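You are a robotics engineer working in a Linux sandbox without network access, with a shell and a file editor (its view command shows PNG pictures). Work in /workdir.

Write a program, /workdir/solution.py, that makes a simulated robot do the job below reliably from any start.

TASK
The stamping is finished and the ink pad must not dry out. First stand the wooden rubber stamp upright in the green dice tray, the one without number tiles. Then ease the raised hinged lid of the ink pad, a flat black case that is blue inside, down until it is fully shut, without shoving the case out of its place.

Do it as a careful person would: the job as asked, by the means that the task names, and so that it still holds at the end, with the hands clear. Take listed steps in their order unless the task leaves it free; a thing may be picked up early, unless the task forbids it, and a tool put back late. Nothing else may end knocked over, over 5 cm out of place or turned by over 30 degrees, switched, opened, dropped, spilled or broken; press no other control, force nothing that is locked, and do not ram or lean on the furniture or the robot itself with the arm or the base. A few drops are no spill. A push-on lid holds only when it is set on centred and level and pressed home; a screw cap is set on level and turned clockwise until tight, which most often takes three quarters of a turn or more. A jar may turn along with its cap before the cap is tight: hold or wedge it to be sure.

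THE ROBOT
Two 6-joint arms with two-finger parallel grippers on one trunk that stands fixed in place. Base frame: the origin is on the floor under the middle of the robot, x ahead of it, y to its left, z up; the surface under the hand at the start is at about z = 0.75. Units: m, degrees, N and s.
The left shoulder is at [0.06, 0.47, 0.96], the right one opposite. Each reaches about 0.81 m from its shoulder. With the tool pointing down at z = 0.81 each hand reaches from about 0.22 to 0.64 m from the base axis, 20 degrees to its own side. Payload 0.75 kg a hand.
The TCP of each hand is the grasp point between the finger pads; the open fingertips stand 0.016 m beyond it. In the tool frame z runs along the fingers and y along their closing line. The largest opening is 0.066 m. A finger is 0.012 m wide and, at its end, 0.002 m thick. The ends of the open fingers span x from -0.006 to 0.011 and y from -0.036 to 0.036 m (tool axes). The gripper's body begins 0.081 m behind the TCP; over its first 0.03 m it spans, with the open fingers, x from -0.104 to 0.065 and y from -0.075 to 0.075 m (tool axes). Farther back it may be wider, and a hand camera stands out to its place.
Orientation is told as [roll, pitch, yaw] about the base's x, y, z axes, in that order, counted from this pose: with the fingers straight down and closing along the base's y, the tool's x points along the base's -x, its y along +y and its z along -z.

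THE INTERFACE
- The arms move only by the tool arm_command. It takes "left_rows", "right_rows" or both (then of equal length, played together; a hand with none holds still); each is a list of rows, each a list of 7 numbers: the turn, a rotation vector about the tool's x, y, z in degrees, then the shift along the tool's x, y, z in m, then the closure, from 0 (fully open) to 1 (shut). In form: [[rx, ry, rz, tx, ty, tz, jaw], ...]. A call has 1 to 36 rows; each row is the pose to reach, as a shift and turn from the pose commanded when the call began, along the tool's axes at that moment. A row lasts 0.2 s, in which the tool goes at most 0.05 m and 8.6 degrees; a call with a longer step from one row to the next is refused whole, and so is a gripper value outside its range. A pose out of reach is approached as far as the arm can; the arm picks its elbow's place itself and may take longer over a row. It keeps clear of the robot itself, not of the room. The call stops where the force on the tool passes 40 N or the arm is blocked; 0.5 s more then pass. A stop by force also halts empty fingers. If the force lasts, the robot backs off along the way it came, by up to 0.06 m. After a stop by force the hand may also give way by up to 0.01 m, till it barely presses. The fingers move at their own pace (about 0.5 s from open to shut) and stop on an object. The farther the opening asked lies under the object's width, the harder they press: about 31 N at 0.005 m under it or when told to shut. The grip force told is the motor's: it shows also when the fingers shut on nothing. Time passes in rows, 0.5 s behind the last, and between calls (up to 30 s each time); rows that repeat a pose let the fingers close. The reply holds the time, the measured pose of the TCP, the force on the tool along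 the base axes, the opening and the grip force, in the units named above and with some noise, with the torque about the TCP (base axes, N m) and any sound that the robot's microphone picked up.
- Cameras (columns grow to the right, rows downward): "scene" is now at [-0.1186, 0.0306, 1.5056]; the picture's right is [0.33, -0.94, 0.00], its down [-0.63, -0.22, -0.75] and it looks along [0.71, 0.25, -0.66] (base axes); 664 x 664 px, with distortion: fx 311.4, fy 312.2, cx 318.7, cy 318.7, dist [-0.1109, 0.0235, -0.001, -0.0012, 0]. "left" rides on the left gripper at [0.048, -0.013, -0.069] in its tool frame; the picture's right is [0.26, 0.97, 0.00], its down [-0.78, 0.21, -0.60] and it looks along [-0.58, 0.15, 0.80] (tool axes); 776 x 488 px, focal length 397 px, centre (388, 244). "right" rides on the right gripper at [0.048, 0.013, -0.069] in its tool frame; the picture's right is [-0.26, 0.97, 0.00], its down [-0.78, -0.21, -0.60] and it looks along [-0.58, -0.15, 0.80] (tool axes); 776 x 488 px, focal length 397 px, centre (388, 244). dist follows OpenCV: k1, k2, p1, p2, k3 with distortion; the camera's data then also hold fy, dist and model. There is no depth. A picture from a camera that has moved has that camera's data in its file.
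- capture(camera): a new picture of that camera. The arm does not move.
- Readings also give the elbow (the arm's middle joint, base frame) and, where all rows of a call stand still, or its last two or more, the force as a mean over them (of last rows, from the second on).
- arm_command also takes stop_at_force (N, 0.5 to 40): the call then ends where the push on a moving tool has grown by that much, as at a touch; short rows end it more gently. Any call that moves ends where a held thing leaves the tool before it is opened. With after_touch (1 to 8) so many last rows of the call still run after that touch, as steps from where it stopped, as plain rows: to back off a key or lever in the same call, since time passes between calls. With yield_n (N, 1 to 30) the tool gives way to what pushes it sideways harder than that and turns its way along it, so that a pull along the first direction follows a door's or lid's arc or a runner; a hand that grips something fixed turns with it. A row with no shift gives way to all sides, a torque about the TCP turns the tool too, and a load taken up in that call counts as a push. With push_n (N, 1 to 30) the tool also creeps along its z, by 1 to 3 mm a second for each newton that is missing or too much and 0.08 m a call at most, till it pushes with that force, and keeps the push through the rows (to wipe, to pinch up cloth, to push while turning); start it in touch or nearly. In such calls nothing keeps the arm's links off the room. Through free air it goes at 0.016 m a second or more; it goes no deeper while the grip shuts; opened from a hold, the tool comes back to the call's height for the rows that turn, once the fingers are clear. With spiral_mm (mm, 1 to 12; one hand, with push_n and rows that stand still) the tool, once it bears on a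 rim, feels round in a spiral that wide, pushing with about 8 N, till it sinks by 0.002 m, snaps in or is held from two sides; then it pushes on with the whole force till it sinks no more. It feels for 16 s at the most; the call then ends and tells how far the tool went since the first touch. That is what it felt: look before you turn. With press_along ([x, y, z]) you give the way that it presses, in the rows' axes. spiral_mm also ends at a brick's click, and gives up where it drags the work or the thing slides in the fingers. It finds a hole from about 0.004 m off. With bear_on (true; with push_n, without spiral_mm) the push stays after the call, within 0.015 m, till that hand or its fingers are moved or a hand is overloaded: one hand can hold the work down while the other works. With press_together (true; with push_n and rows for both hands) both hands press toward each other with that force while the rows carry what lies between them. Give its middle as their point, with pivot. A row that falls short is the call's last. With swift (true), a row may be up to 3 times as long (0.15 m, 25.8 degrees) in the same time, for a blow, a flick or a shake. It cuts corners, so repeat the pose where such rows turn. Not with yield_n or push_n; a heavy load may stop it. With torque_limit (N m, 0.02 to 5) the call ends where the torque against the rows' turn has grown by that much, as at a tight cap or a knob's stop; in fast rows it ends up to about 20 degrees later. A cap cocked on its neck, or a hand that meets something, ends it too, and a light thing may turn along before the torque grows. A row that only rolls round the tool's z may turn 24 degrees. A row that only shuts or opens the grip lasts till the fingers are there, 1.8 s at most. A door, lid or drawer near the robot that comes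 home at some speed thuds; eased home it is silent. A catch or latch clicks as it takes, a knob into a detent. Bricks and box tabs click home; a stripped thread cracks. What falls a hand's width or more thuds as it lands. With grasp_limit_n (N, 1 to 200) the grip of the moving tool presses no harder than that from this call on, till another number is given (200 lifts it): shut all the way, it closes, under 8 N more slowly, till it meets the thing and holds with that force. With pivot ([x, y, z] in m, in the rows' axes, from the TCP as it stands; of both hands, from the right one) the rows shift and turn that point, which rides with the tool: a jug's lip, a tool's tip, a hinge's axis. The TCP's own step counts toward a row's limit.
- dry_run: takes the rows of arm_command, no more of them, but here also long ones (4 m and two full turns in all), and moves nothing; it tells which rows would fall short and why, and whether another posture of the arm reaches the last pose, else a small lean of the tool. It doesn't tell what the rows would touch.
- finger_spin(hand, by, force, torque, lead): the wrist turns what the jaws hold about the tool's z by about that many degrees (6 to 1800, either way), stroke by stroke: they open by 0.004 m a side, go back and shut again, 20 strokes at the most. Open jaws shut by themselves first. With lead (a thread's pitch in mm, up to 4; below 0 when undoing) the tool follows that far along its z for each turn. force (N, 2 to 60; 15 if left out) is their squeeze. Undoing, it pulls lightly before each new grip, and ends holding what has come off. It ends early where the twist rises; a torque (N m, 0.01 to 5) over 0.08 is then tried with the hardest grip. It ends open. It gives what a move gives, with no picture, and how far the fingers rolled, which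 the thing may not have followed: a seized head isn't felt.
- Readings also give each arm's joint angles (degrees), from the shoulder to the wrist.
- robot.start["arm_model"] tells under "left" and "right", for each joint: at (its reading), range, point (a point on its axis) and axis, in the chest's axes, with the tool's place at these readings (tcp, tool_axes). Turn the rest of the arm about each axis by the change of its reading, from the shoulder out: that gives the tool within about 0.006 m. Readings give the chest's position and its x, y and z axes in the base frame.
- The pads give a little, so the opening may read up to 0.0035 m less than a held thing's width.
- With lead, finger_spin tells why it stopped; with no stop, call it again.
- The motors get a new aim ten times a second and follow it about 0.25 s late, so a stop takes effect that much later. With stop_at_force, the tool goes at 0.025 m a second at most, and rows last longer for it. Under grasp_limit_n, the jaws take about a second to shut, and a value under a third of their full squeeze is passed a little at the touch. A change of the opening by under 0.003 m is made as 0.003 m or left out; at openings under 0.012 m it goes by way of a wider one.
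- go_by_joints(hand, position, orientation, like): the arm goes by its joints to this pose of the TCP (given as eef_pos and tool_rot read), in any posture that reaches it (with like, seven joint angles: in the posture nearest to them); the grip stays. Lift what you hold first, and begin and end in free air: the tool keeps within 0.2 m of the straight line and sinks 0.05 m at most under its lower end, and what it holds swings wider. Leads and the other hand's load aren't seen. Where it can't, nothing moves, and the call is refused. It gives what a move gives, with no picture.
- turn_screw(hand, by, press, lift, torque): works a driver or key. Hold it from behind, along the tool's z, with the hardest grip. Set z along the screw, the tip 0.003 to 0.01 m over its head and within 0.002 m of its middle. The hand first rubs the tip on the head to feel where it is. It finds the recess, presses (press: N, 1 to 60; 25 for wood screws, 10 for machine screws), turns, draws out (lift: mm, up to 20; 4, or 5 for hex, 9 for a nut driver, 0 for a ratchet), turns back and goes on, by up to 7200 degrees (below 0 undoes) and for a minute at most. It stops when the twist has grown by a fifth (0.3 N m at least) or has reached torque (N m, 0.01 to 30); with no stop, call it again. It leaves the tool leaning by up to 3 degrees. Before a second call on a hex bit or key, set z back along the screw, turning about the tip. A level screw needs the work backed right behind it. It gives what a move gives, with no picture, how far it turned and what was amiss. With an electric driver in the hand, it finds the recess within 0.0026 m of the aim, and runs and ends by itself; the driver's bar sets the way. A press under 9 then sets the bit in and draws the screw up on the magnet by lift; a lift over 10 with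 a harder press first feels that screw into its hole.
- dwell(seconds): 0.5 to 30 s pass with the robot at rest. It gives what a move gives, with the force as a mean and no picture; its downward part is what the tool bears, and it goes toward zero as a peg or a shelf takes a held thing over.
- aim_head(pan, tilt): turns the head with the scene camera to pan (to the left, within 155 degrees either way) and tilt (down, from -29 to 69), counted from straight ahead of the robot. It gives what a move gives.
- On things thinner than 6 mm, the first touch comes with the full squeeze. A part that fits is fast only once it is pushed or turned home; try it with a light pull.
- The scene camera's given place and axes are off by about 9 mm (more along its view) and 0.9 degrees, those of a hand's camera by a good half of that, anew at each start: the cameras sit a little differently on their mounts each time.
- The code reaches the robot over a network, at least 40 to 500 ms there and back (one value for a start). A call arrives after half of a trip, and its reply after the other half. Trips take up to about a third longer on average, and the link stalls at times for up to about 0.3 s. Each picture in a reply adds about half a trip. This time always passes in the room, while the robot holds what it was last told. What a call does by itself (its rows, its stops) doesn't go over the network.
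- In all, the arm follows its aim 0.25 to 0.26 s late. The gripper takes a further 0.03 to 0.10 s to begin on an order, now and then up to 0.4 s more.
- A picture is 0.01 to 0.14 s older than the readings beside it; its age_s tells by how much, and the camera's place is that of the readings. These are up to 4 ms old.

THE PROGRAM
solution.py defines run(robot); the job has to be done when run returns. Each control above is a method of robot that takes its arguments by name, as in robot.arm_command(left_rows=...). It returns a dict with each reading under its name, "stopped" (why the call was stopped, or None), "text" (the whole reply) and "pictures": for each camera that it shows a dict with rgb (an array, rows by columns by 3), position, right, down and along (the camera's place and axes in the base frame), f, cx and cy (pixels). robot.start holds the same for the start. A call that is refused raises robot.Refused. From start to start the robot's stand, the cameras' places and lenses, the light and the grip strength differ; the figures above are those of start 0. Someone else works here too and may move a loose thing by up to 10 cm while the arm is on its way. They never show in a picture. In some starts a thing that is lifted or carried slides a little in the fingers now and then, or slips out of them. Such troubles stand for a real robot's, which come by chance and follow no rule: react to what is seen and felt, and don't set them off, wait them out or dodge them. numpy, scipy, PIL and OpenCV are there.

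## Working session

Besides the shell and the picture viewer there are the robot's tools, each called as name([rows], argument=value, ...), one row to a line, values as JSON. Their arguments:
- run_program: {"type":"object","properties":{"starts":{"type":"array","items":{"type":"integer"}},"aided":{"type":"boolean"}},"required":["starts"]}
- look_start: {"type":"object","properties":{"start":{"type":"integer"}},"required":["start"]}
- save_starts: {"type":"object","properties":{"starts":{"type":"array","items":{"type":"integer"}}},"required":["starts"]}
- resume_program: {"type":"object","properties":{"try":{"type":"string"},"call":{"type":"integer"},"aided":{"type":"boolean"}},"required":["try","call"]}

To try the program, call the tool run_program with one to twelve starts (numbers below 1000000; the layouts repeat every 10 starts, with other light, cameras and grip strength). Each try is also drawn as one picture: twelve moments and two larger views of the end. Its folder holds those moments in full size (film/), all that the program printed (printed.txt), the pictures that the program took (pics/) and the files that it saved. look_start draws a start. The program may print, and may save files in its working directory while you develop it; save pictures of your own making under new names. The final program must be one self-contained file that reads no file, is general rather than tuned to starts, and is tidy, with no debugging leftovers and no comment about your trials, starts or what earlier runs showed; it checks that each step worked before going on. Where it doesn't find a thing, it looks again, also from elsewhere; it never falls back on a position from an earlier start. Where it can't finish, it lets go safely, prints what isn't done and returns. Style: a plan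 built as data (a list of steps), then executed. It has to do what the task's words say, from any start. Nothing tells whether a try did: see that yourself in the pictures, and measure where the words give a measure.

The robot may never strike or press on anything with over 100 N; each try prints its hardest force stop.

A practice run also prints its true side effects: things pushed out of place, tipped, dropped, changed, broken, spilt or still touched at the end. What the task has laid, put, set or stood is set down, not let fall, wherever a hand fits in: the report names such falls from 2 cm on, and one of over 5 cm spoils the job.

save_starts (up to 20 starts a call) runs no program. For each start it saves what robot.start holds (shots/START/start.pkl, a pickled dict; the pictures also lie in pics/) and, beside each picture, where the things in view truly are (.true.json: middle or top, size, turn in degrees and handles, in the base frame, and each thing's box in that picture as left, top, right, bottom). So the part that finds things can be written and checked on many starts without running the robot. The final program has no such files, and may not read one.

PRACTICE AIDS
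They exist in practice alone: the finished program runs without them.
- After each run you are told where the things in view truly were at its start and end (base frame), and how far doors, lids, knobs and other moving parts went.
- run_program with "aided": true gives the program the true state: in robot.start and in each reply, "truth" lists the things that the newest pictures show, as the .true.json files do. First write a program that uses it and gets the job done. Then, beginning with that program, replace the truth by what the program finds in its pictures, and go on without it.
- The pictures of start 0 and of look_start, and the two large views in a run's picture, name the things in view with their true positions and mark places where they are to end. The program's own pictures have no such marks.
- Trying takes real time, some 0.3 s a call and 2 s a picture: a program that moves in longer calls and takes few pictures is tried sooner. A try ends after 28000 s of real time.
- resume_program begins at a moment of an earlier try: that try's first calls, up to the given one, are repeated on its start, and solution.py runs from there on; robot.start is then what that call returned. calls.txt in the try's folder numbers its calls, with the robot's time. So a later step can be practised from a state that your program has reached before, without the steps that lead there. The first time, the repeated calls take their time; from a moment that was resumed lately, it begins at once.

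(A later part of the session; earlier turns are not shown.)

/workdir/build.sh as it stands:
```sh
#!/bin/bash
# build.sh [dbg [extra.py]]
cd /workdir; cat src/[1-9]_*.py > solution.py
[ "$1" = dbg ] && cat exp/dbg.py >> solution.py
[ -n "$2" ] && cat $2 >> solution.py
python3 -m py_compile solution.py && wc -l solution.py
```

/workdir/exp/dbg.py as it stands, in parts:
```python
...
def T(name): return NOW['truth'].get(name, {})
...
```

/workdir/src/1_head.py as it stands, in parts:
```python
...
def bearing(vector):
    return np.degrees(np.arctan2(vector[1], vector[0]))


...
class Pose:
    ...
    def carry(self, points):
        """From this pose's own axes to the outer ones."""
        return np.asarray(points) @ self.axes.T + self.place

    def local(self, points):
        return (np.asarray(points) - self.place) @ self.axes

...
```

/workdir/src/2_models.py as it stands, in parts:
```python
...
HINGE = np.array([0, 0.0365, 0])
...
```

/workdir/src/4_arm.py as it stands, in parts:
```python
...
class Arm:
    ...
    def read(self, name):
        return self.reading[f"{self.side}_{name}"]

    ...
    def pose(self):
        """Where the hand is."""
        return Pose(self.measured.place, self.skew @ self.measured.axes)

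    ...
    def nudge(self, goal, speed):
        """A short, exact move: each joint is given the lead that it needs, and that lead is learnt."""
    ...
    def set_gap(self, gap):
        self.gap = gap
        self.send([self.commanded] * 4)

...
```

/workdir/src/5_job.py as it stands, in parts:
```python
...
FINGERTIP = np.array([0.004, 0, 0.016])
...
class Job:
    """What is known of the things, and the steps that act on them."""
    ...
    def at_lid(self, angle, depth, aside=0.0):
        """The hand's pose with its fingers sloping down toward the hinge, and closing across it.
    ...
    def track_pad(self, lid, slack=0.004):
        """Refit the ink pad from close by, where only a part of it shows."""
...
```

```bash
cd /workdir && cat src/3_vision.py src/4_arm.py
```

```text
# ---------------------------------------------------------------- pictures

def ramp(values, low, high):
    return np.clip((values - low) / (high - low), 0, 1).astype(np.float32)


COLOURS = {  # each from the logarithms of red, green and blue to a likeness between 0 and 1
    "blue": lambda r, g, b: ramp(b - np.maximum(r, g), 0.2, 0.75),
    "green": lambda r, g, b: ramp(np.minimum(g - r, g - b + 0.2), 0.05, 0.35),
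    "varnish": lambda r, g, b: ramp(np.minimum(g - b, r - g + 0.2) + 0.5 * np.maximum(np.minimum(r, g) - 4.4, 0), 0.0, 0.35),
    "grey": lambda r, g, b: 1 - ramp(np.maximum(r, g) - np.minimum(np.minimum(r, g), b), 0.05, 0.3),
}


def log_colours(rgb):
    return np.log(cv2.GaussianBlur(rgb.astype(np.float32), (0, 0), 0.8) + 8)


def colour_cast(logs):
    """The tint of pixels that are grey on the whole."""
    logs = logs.reshape(-1, 3)
    return np.median(logs - logs[:, 1:2], 0)


def sample(image, pixels):
    return map_coordinates(image, [pixels[..., 1], pixels[..., 0]], order=1, mode="nearest")


def camera_pose(picture):
    axes = np.column_stack([picture["right"], picture["down"], picture["along"]])
    return Pose(np.array(picture["position"], float), Rotation.from_matrix(axes).as_matrix())


class View:
    """A picture and where it was taken from.

    A hand's camera is placed by the tool's reading, which is turned by `skew` about the TCP
    to give the true attitude, and by the camera's `mount` on the tool.
    """

    def __init__(self, picture, holder=None, mount=ORIGIN, skew=np.eye(3), cast=0.0, fingers=()):
        self.holder = holder or camera_pose(picture)
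        self.mount = mount
        self.skew = skew
        self.focal = np.array([picture["f"], picture.get("fy", picture["f"])])
        self.centre = np.array([picture["cx"], picture["cy"]])
        self.radial = np.array(picture.get("dist", np.zeros(5)))[:2]
        self.logs = log_colours(picture["rgb"]) - np.float32(cast)
        self.size = np.array(self.logs.shape[1::-1])
        self.likeness = {}
        self.fingers = fingers

    def skewed(self, skew):
        other = copy(self)
        other.skew, other.hidden = skew, self.hidden
        return other

    def tool(self, skew=None):
        return Pose(self.holder.place, (self.skew if skew is None else skew) @ self.holder.axes)

    def camera(self, skew=None):
        return self.tool(skew) @ self.mount

    def colour(self, name):
        if name not in self.likeness:
            self.likeness[name] = COLOURS[name](*np.moveaxis(self.logs, 2, 0))
        return self.likeness[name]

    def project(self, points, skew=None):
        seen = self.camera(skew).local(points)
        flat = seen[..., :2] / np.maximum(seen[..., 2:], 0.005)
        square = np.minimum((flat ** 2).sum(-1, keepdims=True), 4)
        return flat * (1 + self.radial[0] * square + self.radial[1] * square ** 2) * self.focal + self.centre

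    def on_level(self, pixels, height):
        """The points at that height that show at these pixels."""
        flat = bent = (np.asarray(pixels) - self.centre) / self.focal
        for _ in range(8):
            square = (flat ** 2).sum(-1, keepdims=True)
            flat = bent / (1 + self.radial[0] * square + self.radial[1] * square ** 2)
        camera = self.camera()
        rays = np.concatenate([flat, np.ones_like(flat[..., :1])], -1) @ camera.axes.T
        return camera.place + rays * (height - camera.place[2]) / np.minimum(rays[..., 2:], -0.05)

    def mask(self, parts):
        image = np.zeros(self.size[::-1], np.uint8)
        for part in parts:
            cv2.fillConvexPoly(image, cv2.convexHull(np.round(self.project(part)).astype(np.int32)), 1)
        return image

    @cached_property
    def hidden(self):
        """Where the fingers or the picture's border keep an edge from being seen."""
        image = self.mask(self.tool().carry(part) for part in self.fingers)
        image[[0, -1]] = image[:, [0, -1]] = 1
        return cv2.dilate(image, np.ones((9, 9), np.uint8))

    def pick(self, image, pixels):
        pixels = np.clip(np.round(pixels), 0, self.size - 1).astype(int)
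        return image[pixels[..., 1], pixels[..., 0]]


@dataclass
class Outline:
    """Points along a layer's visible outline, each lying between two corners of its parts."""
    first: np.ndarray
    second: np.ndarray
    share: np.ndarray
    normals: np.ndarray

    def points(self, layer):
        corners = np.vstack(layer.parts)
        return corners[self.first] * (1 - self.share[:, None]) + corners[self.second] * self.share[:, None]


def trace(view, layer, spacing=4.0, clip=True):
    pieces, offset = [], 0
    for part in layer.parts:
        pixels = view.project(part).astype(np.float32)
        hull = cv2.convexHull(pixels, returnPoints=False).ravel()
        sides = pixels[np.roll(hull, -1)] - pixels[hull]
        lengths = norm(sides, axis=1)
        ends = np.cumsum(lengths)
        along = np.linspace(0, ends[-1], int(np.clip(ends[-1] / spacing, 16, 600)), endpoint=False)
        side = np.minimum(np.searchsorted(ends, along, side="right"), len(hull) - 1)
        share = 1 - (ends[side] - along) / np.maximum(lengths[side], 1e-6)
        pieces.append((offset + hull[side], offset + np.roll(hull, -1)[side], share,
                       unit(sides[side][:, ::-1] * [1, -1])))
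        offset += len(part)
    outline = Outline(*map(np.concatenate, zip(*pieces)))
    pixels = view.project(outline.points(layer))
    seen = view.pick(view.mask(layer.parts + layer.blockers), pixels + 2 * outline.normals) == 0
    seen &= view.pick(view.mask(layer.blockers), pixels - 2 * outline.normals) == 0
    if clip:
        seen &= view.pick(view.hidden, pixels) == 0
    return Outline(outline.first[seen], outline.second[seen], outline.share[seen], outline.normals[seen])


def snap(image, pixels, normals, reach):
    """The nearest clear outward fall of the image along each normal, and whether there is one."""
    steps = np.arange(-reach - 1.5, reach + 1.51, 0.5)
    lines = pixels[:, None] + steps[:, None] * normals[:, None]
    tangents = (normals[:, ::-1] * [1, -1])[:, None]
    profile = np.mean([sample(image, lines + k * tangents) for k in (-1.5, 0, 1.5)], 0)
    fall, steps = profile[:, :-6] - profile[:, 6:], steps[3:-3]
    best = np.argmax(fall * (1 - 0.4 * (steps / reach) ** 2), 1)
    peak = fall[np.arange(len(fall)), best]
    weights = np.clip(fall - peak[:, None] / 2, 0, None) * (np.abs(steps - steps[best, None]) <= 2.5)
    offsets = (weights * steps).sum(1) / np.maximum(weights.sum(1), 1e-9)
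    return pixels + offsets[:, None] * normals, peak > 0.15


@dataclass(frozen=True)
class Match:
    pose: Pose
    skew: np.ndarray
    support: float  # the share of the visible outline that lies on an edge
    count: int  # how many points of the outline lie on an edge


def fit(view, model, guess, place, attitude=(0, 0, 0), skew=0.0, lid=0.0, start=None, reaches=(10, 6, 4, 3)):
    """Bring the model's outline onto the picture's edges.

    place, attitude, skew and lid tell how far off the guess and the view's skew may be.
    """
    slack = np.concatenate([np.broadcast_to(s, n) for s, n in ((place, 3), (attitude, 3), (skew, 3), (lid, 1))])
    free = slack > 0

    def state(x):
        change = np.zeros(10)
        change[free] = x * slack[free]
        pose = Pose(guess.place + change[:3], turn(change[3:6]) @ guess.axes, guess.lid + change[9])
        return pose, turn(change[6:9]) @ view.skew

    def misfit(x):
        pose, skewed = state(x)
        return np.concatenate([((view.project(o.points(layer), skewed) - edges) * o.normals).sum(1)[found]
                               for layer, o, (edges, found) in zip(model(pose), outlines, snapped)])

    def cost(x):
        errors = misfit(x) / scale
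        return np.concatenate([np.sign(errors) * np.sqrt(np.log1p(errors ** 2)), x])

    start = start or guess
    x = np.r_[start.place - guess.place, turn_vector(start.axes @ guess.axes.T), 0, 0, 0, start.lid - guess.lid]
    x = x[free] / slack[free]
    for reach in reaches:
        pose, skewed = state(x)
        trial = view.skewed(skewed)
        layers = model(pose)
        outlines = [trace(trial, layer) for layer in layers]
        snapped = [snap(view.colour(layer.colour), trial.project(o.points(layer)), o.normals, reach)
                   for layer, o in zip(layers, outlines)]
        scale = max(reach / 4, 1.0)
        x = least_squares(cost, x, method="lm", max_nfev=25 * len(x), xtol=1e-4, ftol=1e-4).x
    count = int((np.abs(misfit(x)) < 1.5).sum())
    return Match(*state(x), count / max(sum(len(o.share) for o in outlines), 1), count)


def search(view, model, guesses, radius, step, keep=3):
    """Slide each guess over a level grid; the poses whose outlines have the most contrast."""
    ticks = np.arange(-round(radius / step), round(radius / step) + 1) * step
    shifts = box(ticks, ticks, [0])
    soft, ranked = {}, []
    for guess in guesses:
        contrast, count = np.zeros(len(shifts)), 1
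        for layer in model(guess):
            if layer.colour not in soft:
                soft[layer.colour] = cv2.GaussianBlur(view.colour(layer.colour), (0, 0), 1.5)
            outline = trace(view, layer, spacing=8, clip=False)
            pixels = view.project(outline.points(layer) + shifts[:, None])
            fall = (view.pick(soft[layer.colour], pixels - 4 * outline.normals)
                    - view.pick(soft[layer.colour], pixels + 4 * outline.normals))
            contrast += (fall * (view.pick(view.hidden, pixels) == 0)).sum(1)
            count += len(outline.share)
        ranked.append((contrast.max() / count, guess.shifted(shifts[contrast.argmax()])))
    return [pose for _, pose in sorted(ranked, key=lambda entry: -entry[0])[:keep]]


def patches(view, colour, height, size):
    """Level rectangles of that colour and about that size, the best first."""
    mask = cv2.morphologyEx((view.colour(colour) > 0.55).astype(np.uint8), cv2.MORPH_CLOSE, np.ones((5, 5), np.uint8))
    found = []
    for contour in cv2.findContours(mask, cv2.RETR_EXTERNAL, cv2.CHAIN_APPROX_NONE)[0]:
        if cv2.contourArea(contour) < 40:
            continue
        middle, sides, yaw = cv2.minAreaRect(view.on_level(contour[:, 0], height)[:, :2].astype(np.float32))
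        if sides[0] < sides[1]:
            sides, yaw = sides[::-1], yaw + 90
        mismatch = np.abs(np.log(np.maximum(sides, 1e-3) / np.asarray(size))).max()
        if mismatch < 0.35:
            found.append((mismatch, Pose(np.array([*middle, height]), turn(((yaw + 90) % 180 - 90) * Z))))
    return [pose for _, pose in sorted(found, key=lambda entry: entry[0])]


def within(view, image, part):
    """The image's values where a convex part shows."""
    return image[view.mask([part]) > 0]


def is_plain_tray(view, tray):
    """The whole floor is bare felt, and no pale number tiles stand along the rim."""
    felt = view.colour("green") > 0.55
    floor = within(view, felt, tray_space(tray, -0.015))
    paleness = view.logs[..., :2].min(2) - np.median(view.logs[..., 1][felt & (view.mask([tray_space(tray)]) > 0)])
    return floor.mean() > 0.8 and within(view, paleness > 0.5, tray_space(tray, 0.01, 0.06)).mean() < 0.1


# ---------------------------------------------------------------- the arm

FINGERS_DOWN = np.diag([-1.0, 1.0, -1.0])
SHOULDERS = {"left": np.array([0.06, 0.47, 0.96]), "right": np.array([0.06, -0.47, 0.96])}
WRIST = np.array([0, 0, -0.2])  # in the tool's axes
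WRIST_REACH = 0.575
ROW_TIME = 0.2
ROWS_A_CALL = 36
TURN_A_ROW = 5.0
PLAY = np.array([0.12, 1.0, 0, 0.3, 0, 0.2, 0])  # about how far each joint's command leads before friction yields
LEARNING = np.array([0.6, 1.0, 0, 0.6, 0.4, 0.5, 0.4])  # how much of a joint's newly seen lead is believed


def leaning(heading, lean, roll=0.0):
    """Tool axes with the fingers pointing down and leaning toward that heading."""
    return turn(heading * Z) @ turn(-lean * Y) @ turn(roll * Z) @ FINGERS_DOWN


class Arm:
    """One arm and its camera. Poses have the places that the arm reads and true attitudes."""

    def __init__(self, robot, side):
        self.robot, self.side = robot, side
        self.shoulder = SHOULDERS[side]
        self.reading = robot.start
        self.commanded = self.measured
        self.leads = {1: PLAY, -1: -PLAY}  # by the way that a joint turns
        self.gap = WIDEST
        self.skew = np.eye(3)
        self.told_mount = self.measured.inverse @ camera_pose(robot.start["pictures"][side])
        self.mount = self.told_mount
        self.cast = 0.0

    def read(self, name):
        return self.reading[f"{self.side}_{name}"]

    @property
    def measured(self):
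        axes = Rotation.from_euler("xyz", self.read("tool_rot"), degrees=True).as_matrix() @ FINGERS_DOWN
        return Pose(np.array(self.read("eef_pos"), float), axes)

    @property
    def pose(self):
        """Where the hand is."""
        return Pose(self.measured.place, self.skew @ self.measured.axes)

    @property
    def aim(self):
        """Where the hand was last told to go."""
        return Pose(self.commanded.place, self.skew @ self.commanded.axes)

    def as_read(self, pose):
        return Pose(pose.place, self.skew.T @ pose.axes)

    def heading_to(self, place):
        return bearing(place - self.shoulder)

    def easiest(self, poses):
        """The first pose that is well within reach, or else the nearest one."""
        return min(poses, key=lambda pose: max(norm(pose.carry(WRIST) - self.shoulder), WRIST_REACH))

    def jacobian(self):
        """The TCP's shift and turn for one degree of each joint."""
        model = self.robot.start["arm_model"][self.side]
        link = Pose(np.array(self.robot.start["chest position"]), np.array(self.robot.start["chest axes"]).T)
        columns = []
        for at, point, axis, angle in zip(model["at"], model["point"], model["axis"], self.read("joint angles")):
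            along, swing = link.axes @ axis, turn((angle - at) * np.array(axis))
            columns.append([*np.radians(np.cross(along, self.measured.place - link.carry(point))), *along])
            link = link @ Pose(point - swing @ point, swing)
        return np.array(columns).T

    def send(self, poses):
        for first in range(0, len(poses), ROWS_A_CALL):
            part = poses[first:first + ROWS_A_CALL]
            changes = [self.commanded.inverse @ pose for pose in part]
            rows = np.array([[*turn_vector(change.axes), *change.place, 1 - self.gap / WIDEST] for change in changes])
            self.reading = self.robot.arm_command(**{f"{self.side}_rows": rows.tolist()})
            self.commanded = part[-1]
            if self.reading["stopped"] or "out of reach" in self.reading["text"]:
                self.commanded = self.measured
                raise Trouble(f"the arm stopped: {self.reading['stopped'] or 'out of reach'}")

    def move(self, *waypoints, speed=0.1, hold=0):
        """A plain move, which may end a centimetre or two off."""
        poses = self.commanded.way_through([self.as_read(pose) for pose in waypoints], speed * ROW_TIME, TURN_A_ROW)
        self.send(poses + poses[-1:] * hold)

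    def nudge(self, goal, speed):
        """A short, exact move: each joint is given the lead that it needs, and that lead is learnt."""
        start, goal, jacobian = self.measured, self.as_read(goal), self.jacobian()
        to_joints = np.linalg.pinv(jacobian, rcond=1e-4)
        change, lead = to_joints @ start.twist_to(goal), to_joints @ start.twist_to(self.commanded)
        ways = np.where(PLAY > 0, np.sign(change) * (np.abs(change) > 0.04), 1)
        needed = np.select([ways == way for way in self.leads], list(self.leads.values()), lead)
        taut = self.commanded.way_through([start.twisted(jacobian @ needed)], 0.008, 1.0)
        onward = taut[-1].way_through([goal.twisted(jacobian @ needed)], speed * ROW_TIME, 1.5)
        self.send(taut + onward + onward[-1:] * 3)
        lead = to_joints @ self.measured.twist_to(self.commanded)
        self.leads = {way: known + (ways == way) * LEARNING * (lead - known) for way, known in self.leads.items()}

    def glide(self, *waypoints, speed, stride=0.01, within=None):
        """Follow straight lines closely, and go on correcting the end till it is within that distance."""
        for pose in self.pose.way_through(waypoints, stride, TURN_A_ROW):
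            self.nudge(pose, speed)
        for _ in range(4):
            if within and norm(self.pose.place - waypoints[-1].place) > within:
                self.nudge(waypoints[-1], min(speed, 0.005))

    def set_gap(self, gap):
        self.gap = gap
        self.send([self.commanded] * 4)

    def picture(self):
        return self.robot.capture(camera=self.side)["pictures"][self.side]

    def look(self):
        picture = self.picture()
        return View(picture, camera_pose(picture) @ self.told_mount.inverse, self.mount, self.skew, self.cast,
                    finger_parts(self.read("gripper_width"), 0, 0.06))

    def viewpoint(self, target, distance, heading):
        """A pose from which the camera has the target in its clear view above the fingers."""
        outward = self.heading_to(target)
        sight = self.mount.carry(distance * unit(np.array([0, -0.24, 1])))
        attitudes = [leaning(outward, lean, heading - outward) for lean in (0, 10, 20, 30, 40)]
        return self.easiest([Pose(target - axes @ sight, axes) for axes in attitudes])

    def calibrate(self, pictures):
        """Find how the camera really sits, and its tint, from the open fingers in these pictures."""
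        view = View(pictures[0], ORIGIN, self.told_mount)
        on_fingers = view.mask(finger_parts(WIDEST, 0.012, 0.05, -0.003)) > 0
        cast = colour_cast(np.vstack([log_colours(picture["rgb"])[on_fingers] for picture in pictures]))
        view.likeness["grey"] = np.mean([View(picture, cast=cast).colour("grey") for picture in pictures], 0)
        depths = [ORIGIN.shifted(depth * Z) for depth in np.linspace(-0.014, 0.014, 15)]
        matches = [fit(view, fingertips, ORIGIN, place=0.005, attitude=0.3, start=start, reaches=(8, 5, 3))
                   for start in search(view, fingertips, depths, radius=0.012, step=0.001)]
        best = max(matches, key=lambda match: match.support)
        if best.support < 0.75:
            raise Trouble("the fingers do not stand out in the hand camera's pictures")
        self.mount, self.cast = best.pose.inverse @ self.told_mount, cast
```

```bash
cd /workdir && cat src/5_job.py src/6_plan.py
```

```text
# ---------------------------------------------------------------- the job

CLEAR_HEIGHT = TABLE + 0.16  # the TCP passes over the stamp, the lid and the tray at this height
KNOB_IN_HAND = np.array([0.003, 0, 0.002])
APPROACH = unit(np.array([-0.4, 0, 0.92]))  # in the tool's axes; keeps the stamp in the camera's view
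GRIP_LEAN = 35.0
FINGERTIP = np.array([0.004, 0, 0.016])

SHUT = 10.0  # a lid that seems lower than this cannot stay up by itself
TAB_REACH = 0.0775
TAB_ANGLE = 3.5  # how far the tab's end stands above the lid's plane, seen from the hinge
# The way of the lower finger while the tab rests on it: angle, depth and speed. The depth only lessens,
# or the tab would wedge and shove the case. The tip leaves between the case's front edge and the tab's end.
LOWERING = [(22, 0.0122, 0.003), (14, 0.0102, 0.002), (8, 0.0078, 0.0012), (4, 0.0052, 0.001), (-2, 0.0, 0.001)]


def best_of(matches, support, count):
    good = [match for match in matches if match.support >= support and match.count >= count]
    return max(good, key=lambda match: match.support * match.count, default=None)


class Job:
    """What is known of the things, and the steps that act on them."""

    def __init__(self, robot):
        self.robot = robot
        self.arms = {side: Arm(robot, side) for side in SHOULDERS}
        self.arm = None
        self.tray = self.pad = self.stamp = None
        self.held = None  # the stamp's pose in the tool's axes
        self.head_error = np.zeros(3)  # what the head camera's places lack
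        self.finger_pictures = []

    def holds_stamp(self):
        return self.held is not None

    def lid_is_down(self):
        return self.pad.lid < SHUT

    # -------- looking round

    def spread_arms(self):
        for arm in self.arms.values():
            arm.move(Pose(np.array([0.30, np.sign(arm.shoulder[1]) * 0.40, TABLE + 0.33]), FINGERS_DOWN))

    def head_view(self):
        picture = self.robot.capture(camera="scene")["pictures"]["scene"]
        return View(picture, cast=colour_cast(log_colours(picture["rgb"])))

    def scan(self, finder, name):
        """Turn the head from place to place till the finder sees its thing."""
        for pan, tilt in ((0, 55), (20, 50), (-20, 50), (0, 40), (45, 45), (-45, 45)):
            self.robot.aim_head(pan=pan, tilt=tilt)
            found = finder(self.head_view())
            if found:
                return found
        raise Trouble(f"the head camera does not show {name}")

    @staticmethod
    def tray_in(view):
        trays = patches(view, "green", TABLE + TRAY_HEIGHT, TRAY_FLOOR)
        return next((tray for tray in trays if is_plain_tray(view, tray)), None)

    @staticmethod
    def pad_in(view):
        guesses = [Pose(patch.place, patch.axes @ turn(flip * Z), 110.0) for flip in (0, 180)
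                   for patch in patches(view, "blue", TABLE + PAD_HEIGHT, np.ptp(BLUE_FACE, axis=0)[:2])]
        best = best_of([fit(view, ink_pad, guess, (0.005, 0.005, 0), (0, 0, 4), lid=10, reaches=(4, 3, 3))
                        for guess in guesses], support=0.4, count=15)
        return best and best.pose

    def spot_pad(self):
        self.pad = self.scan(self.pad_in, "the open ink pad")
        self.arm = self.arms["right" if self.pad.axes[1, 1] > 0 else "left"]  # the side that the lid faces

    def beside_pad(self, distance):
        """A place over the table on the working arm's side of the ink pad."""
        return np.array([self.pad.place[0] - 0.06, self.pad.place[1] + np.sign(self.arm.shoulder[1]) * distance,
                         CLEAR_HEIGHT])

    def travel(self, goal):
        """Go to a pose by a way that passes over everything near the pad and the tray."""
        arm = self.arm
        over = [pose.shifted(max(CLEAR_HEIGHT - pose.place[2], 0) * Z) for pose in (arm.aim, goal)]
        arm.move(over[0], speed=0.05)
        arm.move(over[1], hold=2)
        if goal.place[2] < CLEAR_HEIGHT:
            arm.move(goal, speed=0.04, hold=2)

    def calibrate(self):
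        for _ in range(3):
            number = len(self.finger_pictures)
            self.travel(Pose(self.beside_pad(0.14 + 0.02 * (number % 3)), leaning(17 * (number % 5) - 25, 0)))
            self.finger_pictures.append(self.arm.picture())
        self.arm.calibrate(self.finger_pictures)

    def look_down_on(self, target, heading, distance=0.25):
        self.travel(self.arm.viewpoint(target, distance, heading))
        return self.arm.look()

    def locate_pad(self, view, radius, lids):
        """Fit the whole ink pad; as it lies level, this also tells the hand's true attitude."""
        guesses = [Pose(self.pad.place, turn(yaw * Z) @ self.pad.axes, lid) for yaw in (-6, 0, 6) for lid in lids]
        starts = search(view, ink_pad, guesses, radius, step=0.004, keep=4)
        best = best_of([fit(view, ink_pad, replace(start, axes=self.pad.axes), 0.02, (0, 0, 1.5), skew=4, lid=15,
                            reaches=(14, 10, 6, 4, 3)) for start in starts], support=0.6, count=100)
        if best:
            self.pad, self.arm.skew = best.pose, best.skew
        return best

    def find_pad(self):
        for distance, radius, swing in ((0.20, 0.05, 0), (0.28, 0.14, 0), (0.28, 0.14, 30), (0.28, 0.14, -30)):
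            heading = (bearing(self.pad.axes[:, 0]) + 90) % 180 - 90 + swing
            view = self.look_down_on(self.pad.carry([0, 0.02, 0.03]), heading, distance)
            if self.locate_pad(view, radius, (self.pad.lid, 0, 80, 110, 140)):
                return
        raise Trouble("the hand camera does not show the ink pad")

    def measure_pad(self):
        """The pad is seen by both cameras, which ties the head's places to the hand's."""
        from_head = self.pad.place
        self.find_pad()
        self.head_error = self.pad.place - from_head

    def find_tray(self):
        self.travel(replace(self.arm.aim, place=self.beside_pad(0.08)))
        self.tray = self.scan(self.tray_in, "the plain green tray").shifted(self.head_error)

    def check_tray(self):
        view = self.head_view()
        tray, felt = self.tray.shifted(-self.head_error), view.colour("green") > 0.55
        inside, about = (within(view, felt, tray_space(tray, margin)).sum() for margin in (0.01, 0.12))
        if inside <= 0.95 * about:
            raise Trouble("the tray is no longer where it was seen")

    # -------- the stamp

    def locate_stamp(self, view, guesses, radius, step, attitude):
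        starts = search(view, rubber_stamp, guesses, radius, step, keep=4)
        best = best_of([fit(view, rubber_stamp, start, 0.012, attitude) for start in starts], support=0.7, count=35)
        return best and best.pose

    def stamp_near(self, view, spot):
        standing = [Pose(np.array([*spot[:2], self.pad.place[2] + KNOB_HEIGHT]), turn(yaw * Z))
                    for yaw in range(0, 180, 15)]
        return self.locate_stamp(view, standing, 0.10, 0.004, (2, 2, 8))

    def find_stamp(self):
        likely = self.stamp.place if self.stamp else self.pad.place
        around = [likely + shift for shift in (0.12 * X, -0.12 * X, 0.12 * Y, -0.12 * Y)]
        for spot in (likely, self.pad.place, self.tray.place, *around):
            spot = np.array([*spot[:2], TABLE + 0.03])
            stamp = self.stamp_near(self.look_down_on(spot, self.arm.heading_to(spot)), spot)
            if stamp:
                self.stamp = stamp
                return
        raise Trouble("the hand camera does not show the stamp")

    def grip_stamp(self):
        arm = self.arm
        axes = leaning(arm.heading_to(self.stamp.place), GRIP_LEAN)

        def short_of_knob(distance):
            return Pose(self.stamp.place - axes @ (KNOB_IN_HAND + distance * APPROACH), axes)

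        def look_again(radius):
            guesses = [self.stamp.shifted(rise * radius * Z) for rise in (-0.3, 0, 0.3)]
            stamp = self.locate_stamp(arm.look(), guesses, radius, radius / 12, 3)
            if not stamp:
                raise Trouble("the stamp is no longer where it was seen")
            self.stamp = replace(self.stamp, place=stamp.place)

        self.travel(short_of_knob(0.08))
        look_again(0.03)
        arm.set_gap(0.054)
        arm.glide(short_of_knob(0.03), speed=0.02, stride=0.03)
        look_again(0.012)
        arm.glide(short_of_knob(0), speed=0.012, stride=0.016)
        look_again(0.008)
        arm.glide(short_of_knob(0), speed=0.005, within=0.0015)
        self.held = arm.pose.inverse @ self.stamp
        arm.set_gap(0)
        self.check_grip()

    def check_grip(self):
        if not 0.018 < self.arm.read("gripper_width") < 0.036:
            raise Trouble("the stamp's knob is not between the fingers")

    def over_tray(self, height):
        """The hand's pose that has the stamp upright, that high over the tray and well clear of its rim."""
        arm = self.arm
        axes = leaning(arm.heading_to(self.tray.place), GRIP_LEAN)
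        up = axes @ self.held.axes[:, 2]
        axes = turn(unit(np.cross(up, Z)) * angle_between(up, Z)) @ axes
        room = TRAY_FLOOR / 2 - 0.05
        toward_arm = np.clip(self.tray.local(arm.shoulder)[:2], -room, room)
        knobs = [self.tray.carry([*part * toward_arm, KNOB_HEIGHT]) for part in (-0.3, 0, 0.35, 0.7, 1)]
        return arm.easiest([Pose(knob - axes @ self.held.place, axes) for knob in knobs]).shifted(height * Z)

    def carry_stamp(self):
        arm = self.arm
        over_lid = self.over_tray(TAB_REACH + 0.03)
        arm.move(arm.aim.shifted((over_lid.place[2] - arm.aim.place[2]) * Z), speed=0.04)
        self.check_grip()
        arm.move(over_lid, speed=0.06, hold=4)
        self.check_grip()
        self.check_tray()

    def feel_down(self, depth):
        """Sink in small steps till the hand stalls; then take most of the weight off again."""
        arm = self.arm
        heights, forces = [], []
        for _ in range(int(depth / 0.004) + 3):
            arm.move(arm.aim.shifted(-0.004 * Z), speed=0.005, hold=2)
            heights.append(arm.measured.place[2])
            forces.append(arm.read("mean force")[2])
            stalled = sum(height - heights[-1] < 0.002 for height in heights[:-1])
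            if stalled >= 3 or stalled == 2 and forces[-1] - forces[-3] > 1.5:
                arm.move(arm.aim.shifted((heights[-1] - arm.aim.place[2] - 0.004) * Z), speed=0.01)
                return
        raise Trouble("the stamp does not come to stand on anything")

    def set_stamp_down(self):
        arm = self.arm
        arm.glide(self.over_tray(0.05), speed=0.03, stride=0.03)
        self.check_tray()
        arm.glide(self.over_tray(0.018), speed=0.02, stride=0.016)
        self.feel_down(0.04)
        self.check_grip()
        if arm.pose.place[2] > self.over_tray(0.02).place[2]:
            raise Trouble("the stamp has met something above the tray's floor")
        self.let_go()

    def let_go(self):
        arm = self.arm
        self.stamp, self.held = arm.pose @ self.held, None
        arm.set_gap(0.054)
        arm.glide(arm.pose.shifted(0.025 * Z - 0.04 * arm.pose.axes[:, 2]), speed=0.025, stride=0.03)
        arm.set_gap(WIDEST)

    def check_stamp(self):
        self.find_stamp()
        inside = np.abs(self.tray.local(self.stamp.place)[:2]) < TRAY_FLOOR / 2 - 0.02
        if not inside.all() or angle_between(self.stamp.axes[:, 2], Z) > 10:
            raise Trouble("the stamp does not stand upright in the tray")

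    # -------- the lid

    def at_lid(self, angle, depth, aside=0.0):
        """The hand's pose with its fingers sloping down toward the hinge, and closing across it.

        The tab's end, when at that angle, lies `depth` in from the fingertips and `aside` from
        the middle between them, toward the lower finger.
        """
        slope = np.interp(angle, (58, 115, 155), (62, 90, 115))
        axes = self.pad.axes @ turn((90 - slope) * X) @ FINGERS_DOWN
        between_tips = self.pad.carry(HINGE - turn(-angle * X) @ (TAB_REACH * Y)) + axes @ [0, aside, depth]
        if self.pad.axes[0, 0] < 0:  # keep the camera on the robot's side
            axes = axes @ turn(180 * Z)
        attitudes = [axes @ turn(-lean * Y) for lean in range(0, 30, 3)]  # leaning along the hinge gives more reach
        return self.arm.easiest([Pose(between_tips - axes @ FINGERTIP, axes) for axes in attitudes])

    def astride(self, lid, depth):
        return self.at_lid(lid + TAB_ANGLE, depth)

    def track_pad(self, lid, slack=0.004):
        """Refit the ink pad from close by, where only a part of it shows."""
        view = self.arm.look()
        guesses = [replace(self.pad.shifted(rise * slack * Z), lid=lid + more) for rise in (-1, 0, 1) for more in (-4, 0, 4)]
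        matches = [fit(view, ink_pad, replace(self.pad, lid=lid), slack, skew=250 * slack, lid=6, start=start,
                       reaches=(16, 10, 6, 4, 3)) for start in search(view, ink_pad, guesses, 3 * slack, slack / 2, keep=5)]
        best = best_of(matches, support=0.65, count=100)
        if best:
            self.pad, self.arm.skew = best.pose, best.skew
        return best

    def straddle_lid(self):
        arm = self.arm
        arm.move(self.astride(self.pad.lid, -0.04), speed=0.04)
        arm.set_gap(0.036)
        for depth in (-0.03, -0.01):
            arm.glide(self.astride(self.pad.lid, depth), speed=0.015, stride=0.02)
            if not self.track_pad(self.pad.lid):
                raise Trouble("the ink pad is no longer where it was seen")
        arm.glide(self.astride(self.pad.lid, 0.013), speed=0.008, within=0.002)
        arm.set_gap(0.028)

    def swing_lid(self, start, end, speed):
        lids = np.linspace(start, end, int(abs(end - start) / 6) + 2)[1:]
        self.arm.glide(*[self.astride(lid, np.interp(lid, (55, 100), (0.021, 0.013))) for lid in lids], speed=speed)

    def tip_lid(self):
        """The upper finger pushes the lid till its own weight lays it on the lower one."""
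        arm = self.arm
        stops = np.linspace(self.pad.lid, 62, int(max(self.pad.lid - 62, 0) / 30) + 2)
        for start, end in zip(stops, stops[1:]):
            self.swing_lid(start, end, 0.007)
            if not self.track_pad(end + 7) or self.pad.lid > end + 18:
                raise Trouble("the lid has not come along with the fingers")
        arm.set_gap(0.018)
        self.swing_lid(62, 40, 0.003)

    def lower_lid(self):
        arm = self.arm
        for gap in (0.022, 0.026, 0.030, 0.034):  # so that the upper finger ends above the shut lid
            arm.set_gap(gap)
        self.track_pad(26)
        for angle, depth, speed in LOWERING:
            arm.nudge(self.at_lid(angle, depth, arm.read("gripper_width") / 2), speed)
            if angle > 10:
                self.track_pad(angle - 3, slack=0.001)
        outward = -self.pad.axes[:, 1]
        arm.glide(arm.pose.shifted(0.008 * outward), speed=0.003)
        arm.glide(arm.pose.shifted(0.02 * outward + 0.03 * Z), speed=0.015, stride=0.02)
        arm.set_gap(WIDEST)
        self.pad = replace(self.pad, lid=0.0)

    def check_lid(self):
        self.find_pad()
        if not self.lid_is_down():
            raise Trouble("the lid is not shut")

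    # -------- getting clear

    def withdraw(self):
        """Lift the hand clear, with the stamp if that is still in it."""
        arm = self.arm
        if not arm:
            return
        if self.holds_stamp() and arm.read("gripper_width") < 0.01:
            self.stamp, self.held = arm.pose @ self.held, None
        if not self.holds_stamp():
            arm.set_gap(max(arm.read("gripper_width"), 0.036))
        self.travel(arm.aim.shifted(max(CLEAR_HEIGHT + 0.03 - arm.aim.place[2], 0) * Z))
        if not self.holds_stamp():
            arm.set_gap(WIDEST)

    def give_up(self):
        """Stand the stamp down, if it is in the hand, and get clear."""
        if self.holds_stamp():
            self.travel(replace(self.arm.aim, place=self.beside_pad(0.12) - 0.06 * Z))
            self.feel_down(0.08)
            self.let_go()
        self.withdraw()


# ---------------------------------------------------------------- the plan

@dataclass(frozen=True)
class Step:
    name: str
    action: object  # raises Trouble where its own check fails
    back_to: str = ""  # the step to go on from after trouble; by default this one
    unless: object = bool  # tells when the step is not needed; by default it always is


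def make_plan(job):
    return [
        Step("move the arms out of the view", job.spread_arms),
        Step("find the ink pad", job.spot_pad),
        Step("calibrate the hand camera", job.calibrate),
        Step("measure the ink pad", job.measure_pad),
        Step("find the tray", job.find_tray),
        Step("find the stamp", job.find_stamp, unless=job.holds_stamp),
        Step("grip the stamp", job.grip_stamp, "find the stamp", unless=job.holds_stamp),
        Step("carry the stamp over the tray", job.carry_stamp, "find the tray"),
        Step("stand the stamp in the tray", job.set_stamp_down, "find the tray"),
        Step("see that the stamp stands in the tray", job.check_stamp, "find the tray"),
        Step("find the lid", job.find_pad),
        Step("put a finger on each side of the lid", job.straddle_lid, "find the lid", unless=job.lid_is_down),
        Step("tip the lid onto the lower finger", job.tip_lid, "find the lid", unless=job.lid_is_down),
        Step("ease the lid down", job.lower_lid, "find the lid", unless=job.lid_is_down),
        Step("see that the lid is shut", job.check_lid, "find the lid"),
        Step("move the hand clear", job.withdraw),
    ]


def attempt(name, action, troubles):
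    try:
        action()
    except troubles as trouble:
        print(f"Could not {name}: {trouble}")
        return False
    return True


def execute(plan, recover, troubles, setbacks=8):
    """Run the steps, going back after trouble; returns the names of those that are left undone."""
    names = [step.name for step in plan]
    position = 0
    while position < len(plan) and setbacks >= 0:
        step = plan[position]
        if step.unless() or attempt(step.name, step.action, troubles):
            position += 1
        else:
            position, setbacks = names.index(step.back_to or step.name), setbacks - 1
            attempt("get clear", recover, troubles)
    return names[position:]


def run(robot):
    job = Job(robot)
    troubles = (Trouble, robot.Refused)
    undone = execute(make_plan(job), job.withdraw, troubles)
    if undone:
        attempt("let go safely", job.give_up, troubles)
        print("Not done: " + "; ".join(undone))
    else:
        print("The stamp stands in the tray and the ink pad is shut.")
```

```bash
cd /workdir && cat exp/dbg.py rep.py exp/e9.py; ls; ls tries 2>/dev/null | tail -30
```

```text
# ======== debugging wrapper (practice only)
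import pickle, sys, traceback
np.set_printoptions(precision=1, suppress=True, linewidth=160)
LOG = []; OUT = []; NOW = {'truth': {}, 'step': '', 'clock': 0}
def say(*a): OUT.append(' '.join(map(str, a)))
def T(name): return NOW['truth'].get(name, {})
class Spy:
    def __init__(s, robot): s.r = robot; s.Refused = robot.Refused; s.start = robot.start; s.keep('start', {}, robot.start)
    def keep(s, name, kw, rep):
        for t in rep.get('truth') or []:
            n = t['name'] + ('top' if 'top' in t else ''); old = NOW['truth'].get(n)
            if old and n in ('dice tray', 'ink pad') and np.abs(np.subtract(old['centre'], t['centre'])).max() > .004: print('# MOVED', NOW['step'], n, old['centre'], t['centre'], t['yaw'])
            if old and n == 'rubber stamp' and not NOW.get('job', lambda: None)() and np.abs(np.subtract(old['centre'], t['centre'])).max() > .006: print('# stamp', NOW['step'], t['centre'], t['yaw'], t['tilt'])
            NOW['truth'][n] = t
        NOW['clock'] = rep.get('clock', NOW['clock'])
        rep = dict(rep); rep['pictures'] = {k: dict(v, rgb=cv2.imencode('.png', v['rgb'], [cv2.IMWRITE_PNG_COMPRESSION, 1])[1]) for k, v in rep.get('pictures', {}).items()}
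        LOG.append(('call', NOW['step'], name, kw, rep))
        if rep.get('heard'): print('# heard', NOW['step'], rep['heard'], NOW['clock'])
        if name == 'arm_command' and NOW.get('job', lambda: None)(): say('    held', NOW['clock'], T('rubber stamp').get('centre'), T('rubber stamp').get('tilt'), T('rubber stamp').get('yaw'), rep['right_eef_pos'], rep['right_gripper_width'], rep.get('right_mean force'))
    def __getattr__(s, name):
        def call(**kw):
            rep = getattr(s.r, name)(**kw); s.keep(name, kw, rep); return rep
        return call
_best_of = best_of
def best_of(matches, support, count):
    b = _best_of(matches, support, count); who = sys._getframe(1).f_code.co_name
    m = b or max(matches, key=lambda m: m.support, default=None)
    if m:
        t = T('rubber stamp').get('handles', [None])[0] if 'stamp' in who else T('ink pad').get('centre') and np.add(T('ink pad')['centre'], [0, 0, .003])
        say(' ', who, 'OK' if b else 'FAIL', 'sup %.2f n %d' % (m.support, m.count), 'off', None if t is None else (m.pose.place - t) * 1e3, 'rot', turn_vector(m.pose.axes), 'skew', turn_vector(m.skew), 'lid %.1f' % m.pose.lid, T('ink pad lid').get('now'), 'others', [round(x.support, 2) for x in matches])
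        LOG.append(('fit', NOW['step'], who, dict(place=m.pose.place, axes=m.pose.axes, lid=m.pose.lid, skew=m.skew, support=m.support, count=m.count, ok=bool(b)), None))
    return b
_nudge = Arm.nudge
def nudge(s, goal, speed):
    _nudge(s, goal, speed); e = goal.twist_to(s.pose); j = NOW['J']; extra = ''
    if 'lid' in NOW['step']:
        side = 1 if j.pad.axes[0, 0] > 0 else -1
        tip = j.pad.local(s.pose.carry(FINGERTIP - side * Y * s.read('gripper_width') / 2)) - HINGE
        extra = 'tip %.1f %.1f lid %s pad %s %s' % (-tip[1] * 1e3, tip[2] * 1e3, T('ink pad lid').get('now'), T('ink pad').get('centre'), T('ink pad').get('yaw'))
    say('    nudge', len(LOG), '%.1f' % NOW['clock'], e[:3] * 1e3, e[3:], 'sh %.2f %.2f' % (s.leads[1][1], s.leads[-1][1]), extra)
Arm.nudge = nudge
_make_plan = make_plan
def make_plan(job):
    NOW['job'] = lambda: job.held; NOW['J'] = job
    def wrap(step):
        def action():
            NOW['step'] = step.name; say('==', step.name, NOW['clock'], T('rubber stamp').get('centre'), T('rubber stamp').get('tilt'))
            try: step.action()
            except Trouble as e: say('TROUBLE', e); raise
            finally:
                if step.name == 'find the tray' and job.tray: say('  tray', job.tray.place * 1e3, turn_vector(job.tray.axes), T('dice traytop').get('top'))
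                if 'calibrate' in step.name:
                    a = job.arm; say('  mount', (a.mount.place - a.told_mount.place) * 1e3, a.cast * 100)
                    LOG.append(('cal', '', '', dict(mount=(a.mount.place, a.mount.axes), told=(a.told_mount.place, a.told_mount.axes), cast=a.cast), None))
        return replace(step, action=action)
    return [wrap(s) for s in _make_plan(job)]
_run = run
def run(robot):
    try: _run(Spy(robot))
    except Exception: print(traceback.format_exc()[-900:])
    finally:
        pickle.dump(LOG, open('log2.pkl', 'wb')); open('dbg.txt', 'w').write('\n'.join(OUT) + '\n')
import sys,re,glob
for d in sorted(glob.glob(f'runs/{sys.argv[1]}_start*'),key=lambda d:int(d.split('start')[1])):
    t=open(d+'/dbg.txt').read(); print('##',d, '|', open(d+'/printed.txt').read().strip().replace('\n',' / ')[:int(sys.argv[2]) if len(sys.argv)>2 else 60])
    e=t[t.rfind('== ease'):]
    tips=re.findall(r'tip (\S+) (\S+) lid (\S+) pad (\[.*?\]) (\S+)',e)[:5]
    fits=re.findall(r'track_pad (\w+) sup (\S+) n (\d+) off (\[.*?\]).* lid (\S+) (\S+)',e)
    print('  ',' '.join(f'({a},{b}:{c})' for a,b,c,_,_ in tips), tips and tips[-1][3:])
    print('  ',' '.join(f"{a[0]}{b} {' '.join(o[1:-1].split())} L{l}/{m};" for a,b,n,o,l,m in fits))

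_mp = make_plan
def make_plan(job):
    plan = _mp(job); names = [s.name for s in plan]
    def tip_pose(u, w):
        p = job.at_lid(0, 0, job.arm.read('gripper_width') / 2)
        return p.shifted(job.pad.axes @ [0, TAB_REACH - u, w])
    def tip():
        t = job.pad.local(job.arm.pose.carry(FINGERTIP - Y * job.arm.read('gripper_width') / 2)) - HINGE
        return np.array([-t[1], t[2]]) * 1e3
    def probe():
        arm = job.arm; NOW['step'] = 'probe'
        arm.set_gap(.034)
        arm.move(tip_pose(.07, .06), speed=.04); arm.glide(tip_pose(.066, .035), speed=.02, stride=.02)
        job.track_pad(job.pad.lid, .006); arm.glide(tip_pose(.066, .02), speed=.01); job.track_pad(job.pad.lid)
        for u in (.062, .070, .0725, .0745, .076, .084):
            arm.glide(tip_pose(u - .002, .02), speed=.01, stride=.02); arm.glide(tip_pose(u, .010), speed=.005, stride=.006)
            H = []
            for k in range(20):
                arm.move(arm.aim.shifted(-.0015 * Z), speed=.002, hold=3)
                H.append((*tip(), arm.read('mean force')[2]))
                if len(H) > 3 and H[-4][1] - H[-1][1] < .9: break
            print('u %.1f ->' % (u * 1e3), np.array(H[-4:]).ravel(), T('ink pad')['centre'])
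            arm.glide(arm.pose.shifted(.012 * Z), speed=.01, stride=.02)
    return plan[:names.index('find the lid') + 1] + [Step('probe', probe)]
__pycache__
a1.py
a10.py
a11.py
a12.py
a13.py
a14.py
a15.py
a16.py
a17.py
a18.py
a2.py
a3.py
a4.py
a5.py
a6.py
a7.py
a8.py
a9.py
build.sh
exp
fing.pkl
mont.py
pics
rep.py
runs
shots
solution.py
src
src_v1
start0
summ.py
view
```

```bash
cd /workdir && cat > exp/e10.py <<'EOF'

def lower_lid(self):
    arm = self.arm
    for gap in (0.022, 0.026, 0.030, 0.034):
        arm.set_gap(gap)
    self.track_pad(26)
    for angle, depth, speed in [(22, 0.0110, 0.003), (14, 0.0082, 0.002), (10, .006, .0015)]:
        arm.nudge(self.at_lid(angle, depth, arm.read("gripper_width") / 2), speed)
        if angle > 10:
            self.track_pad(angle - 3, slack=0.001)
    H = []
    for k in range(16):
        arm.nudge(self.at_lid(10, .005 - k * .0008, arm.read("gripper_width") / 2), .001)
        t = self.pad.local(arm.pose.carry(FINGERTIP - Y * arm.read('gripper_width') / 2)) - HINGE
        u, w = -t[1] * 1e3, t[2] * 1e3
        d = np.array([np.cos(np.radians(62)), np.sin(np.radians(62))]); p = np.array([u, w])
        depth = -p @ d + np.sqrt((p @ d) ** 2 - p @ p + 77.5 ** 2)
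        lid = T('ink pad lid').get('now')
        H.append('%.1f/%.1f/%s' % (depth, bearing(p + depth * d), lid))
        if lid < 1: break
    print('SLIP', H[0], H[-3:])
Job.lower_lid = lower_lid
_mp = make_plan
def make_plan(job):
    plan = _mp(job); names = [s.name for s in plan]
    return plan[:names.index('ease the lid down') + 1]
EOF
sed -i 's/def locate_stamp(self, view, guesses, radius, step, attitude):/def locate_stamp(self, view, guesses, radius, step, attitude, support=0.7):/; s/for start in starts\], support=0.7, count=35)/for start in starts], support, count=35)/; s/stamp = self.locate_stamp(arm.look(), guesses, radius, radius \/ 12, 3)/stamp = self.locate_stamp(arm.look(), guesses, radius, radius \/ 12, 3, support=0.55)/' src/5_job.py; ./build.sh dbg exp/e10.py; grep -n "lid" runs/011_start23/dbg.txt | tail -22 | cut -c1-200
```

```text
1061 solution.py
68:    nudge 99 156.5 [-0.1 -0.   0.7] [ 0.   0.2 -0.4] sh 0.37 -1.73 tip 26.7 54.1 lid 80.8 pad [0.37, -0.09, 0.756] 0.0
69:    nudge 100 158.9 [-0.5 -0.  -1.1] [ 0.  -0.1 -0.1] sh 0.37 -1.74 tip 31.9 49.2 lid 75.2 pad [0.37, -0.09, 0.756] 0.0
70:    nudge 101 161.3 [-0.6  0.4  0.6] [0.2 0.  0.1] sh 0.37 -1.65 tip 36.3 47.3 lid 70.3 pad [0.37, -0.09, 0.756] 0.0
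71:  track_pad OK sup 0.98 n 441 off [-1.4 -0.2 -3.3] rot [0.  0.  1.3] skew [ 2.3  0.1 -0.2] lid 68.1 70.3 others [0.97, 0.97, 0.97, 0.98, 0.97]
72:    nudge 105 166.7 [-0.5  0.3  0.4] [-0.4 -0.1 -0.2] sh 0.37 -1.57 tip 37.2 44.9 lid 61.9 pad [0.37, -0.09, 0.756] 0.0
73:    nudge 106 170.9 [1.1 0.4 1.7] [-0.  -0.1  0.1] sh 0.37 -1.52 tip 42.7 42.0 lid 55.2 pad [0.37, -0.09, 0.756] 0.0
74:    nudge 107 175.7 [-0.5 -0.6 -0.9] [ 0.2 -0.1 -0.2] sh 0.44 -1.52 tip 49.4 34.8 lid 39.4 pad [0.37, -0.09, 0.756] 0.0
75:    nudge 108 179.3 [-0.2  0.6  0.4] [ 0.3 -0.2 -0.1] sh 0.56 -1.52 tip 53.6 31.0 lid 34.5 pad [0.37, -0.09, 0.756] 0.0
76:== ease the lid down 179.3 [0.412, 0.122, 0.795] 0
77:  track_pad OK sup 0.94 n 188 off [-0.2  0.9 -5.7] rot [0.  0.  1.3] skew [ 1.9  0.  -0.3] lid 27.0 28.0 others [0.94, 0.94, 0.94, 0.94, 0.94]
78:    nudge 115 192.1 [0.7 0.1 0.1] [-0.1 -0.2  0.1] sh 0.54 -1.52 tip 66.1 18.4 lid 18.7 pad [0.37, -0.09, 0.756] 0.0
79:  track_pad OK sup 0.91 n 179 off [-0.1  1.3 -5.7] rot [0.  0.  1.3] skew [ 1.9  0.1 -0.5] lid 17.9 18.6 others [0.91, 0.91, 0.91, 0.91, 0.91]
80:    nudge 118 198.8 [-0.2  0.3  0.7] [0.2 0.1 0.1] sh 0.57 -1.52 tip 70.0 10.4 lid 11.1 pad [0.37, -0.089, 0.756] 0.0
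81:  track_pad OK sup 0.91 n 136 off [ 0.4  1.  -5.4] rot [0.  0.  1.3] skew [ 1.8 -0.  -0.6] lid 10.2 11.1 others [0.91, 0.91, 0.91, 0.91, 0.91]
82:    nudge 121 206.2 [-0.6 -0.5  0. ] [-0.   0.2  0. ] sh 0.60 -1.52 tip 73.6 4.0 lid 4.9 pad [0.37, -0.089, 0.756] 0.0
83:    nudge 122 211.2 [0.2 1.5 3. ] [ 0.4  0.1 -0.2] sh 0.90 -1.52 tip 72.9 3.9 lid 4.8 pad [0.371, -0.089, 0.756] 0.0
84:    nudge 124 221.3 [ 0.3 -0.3 -1.8] [ 0.1  0.3 -0.3] sh 0.62 -1.52 tip 77.7 -4.5 lid -0.0 pad [0.372, -0.088, 0.756] 1.0
85:    nudge 125 225.9 [0.2 0.7 0.3] [-0.1 -0.   0. ] sh 0.62 -1.55 tip 85.4 -4.3 lid -0.0 pad [0.372, -0.088, 0.756] 1.0
86:    nudge 126 228.7 [ 2.  -0.2  0.2] [ 0.2 -0.4 -0.1] sh 0.62 -1.56 tip 95.5 10.8 lid -0.0 pad [0.372, -0.088, 0.756] 1.0
87:    nudge 127 231.4 [ 0.2 -0.5 -0.6] [ 0.  -0.3 -0.1] sh 0.62 -1.52 tip 105.9 25.0 lid -0.0 pad [0.372, -0.088, 0.756] 1.0
88:== see that the lid is shut 233.8 [0.412, 0.122, 0.795] 0
89:  locate_pad OK sup 0.98 n 206 off [  5.  -15.3  -5.4] rot [0.  0.  1.3] skew [-2.8 -0.6 -0.1] lid 3.6 -0.0 others [0.98, 0.98, 0.98, 0.98]
```

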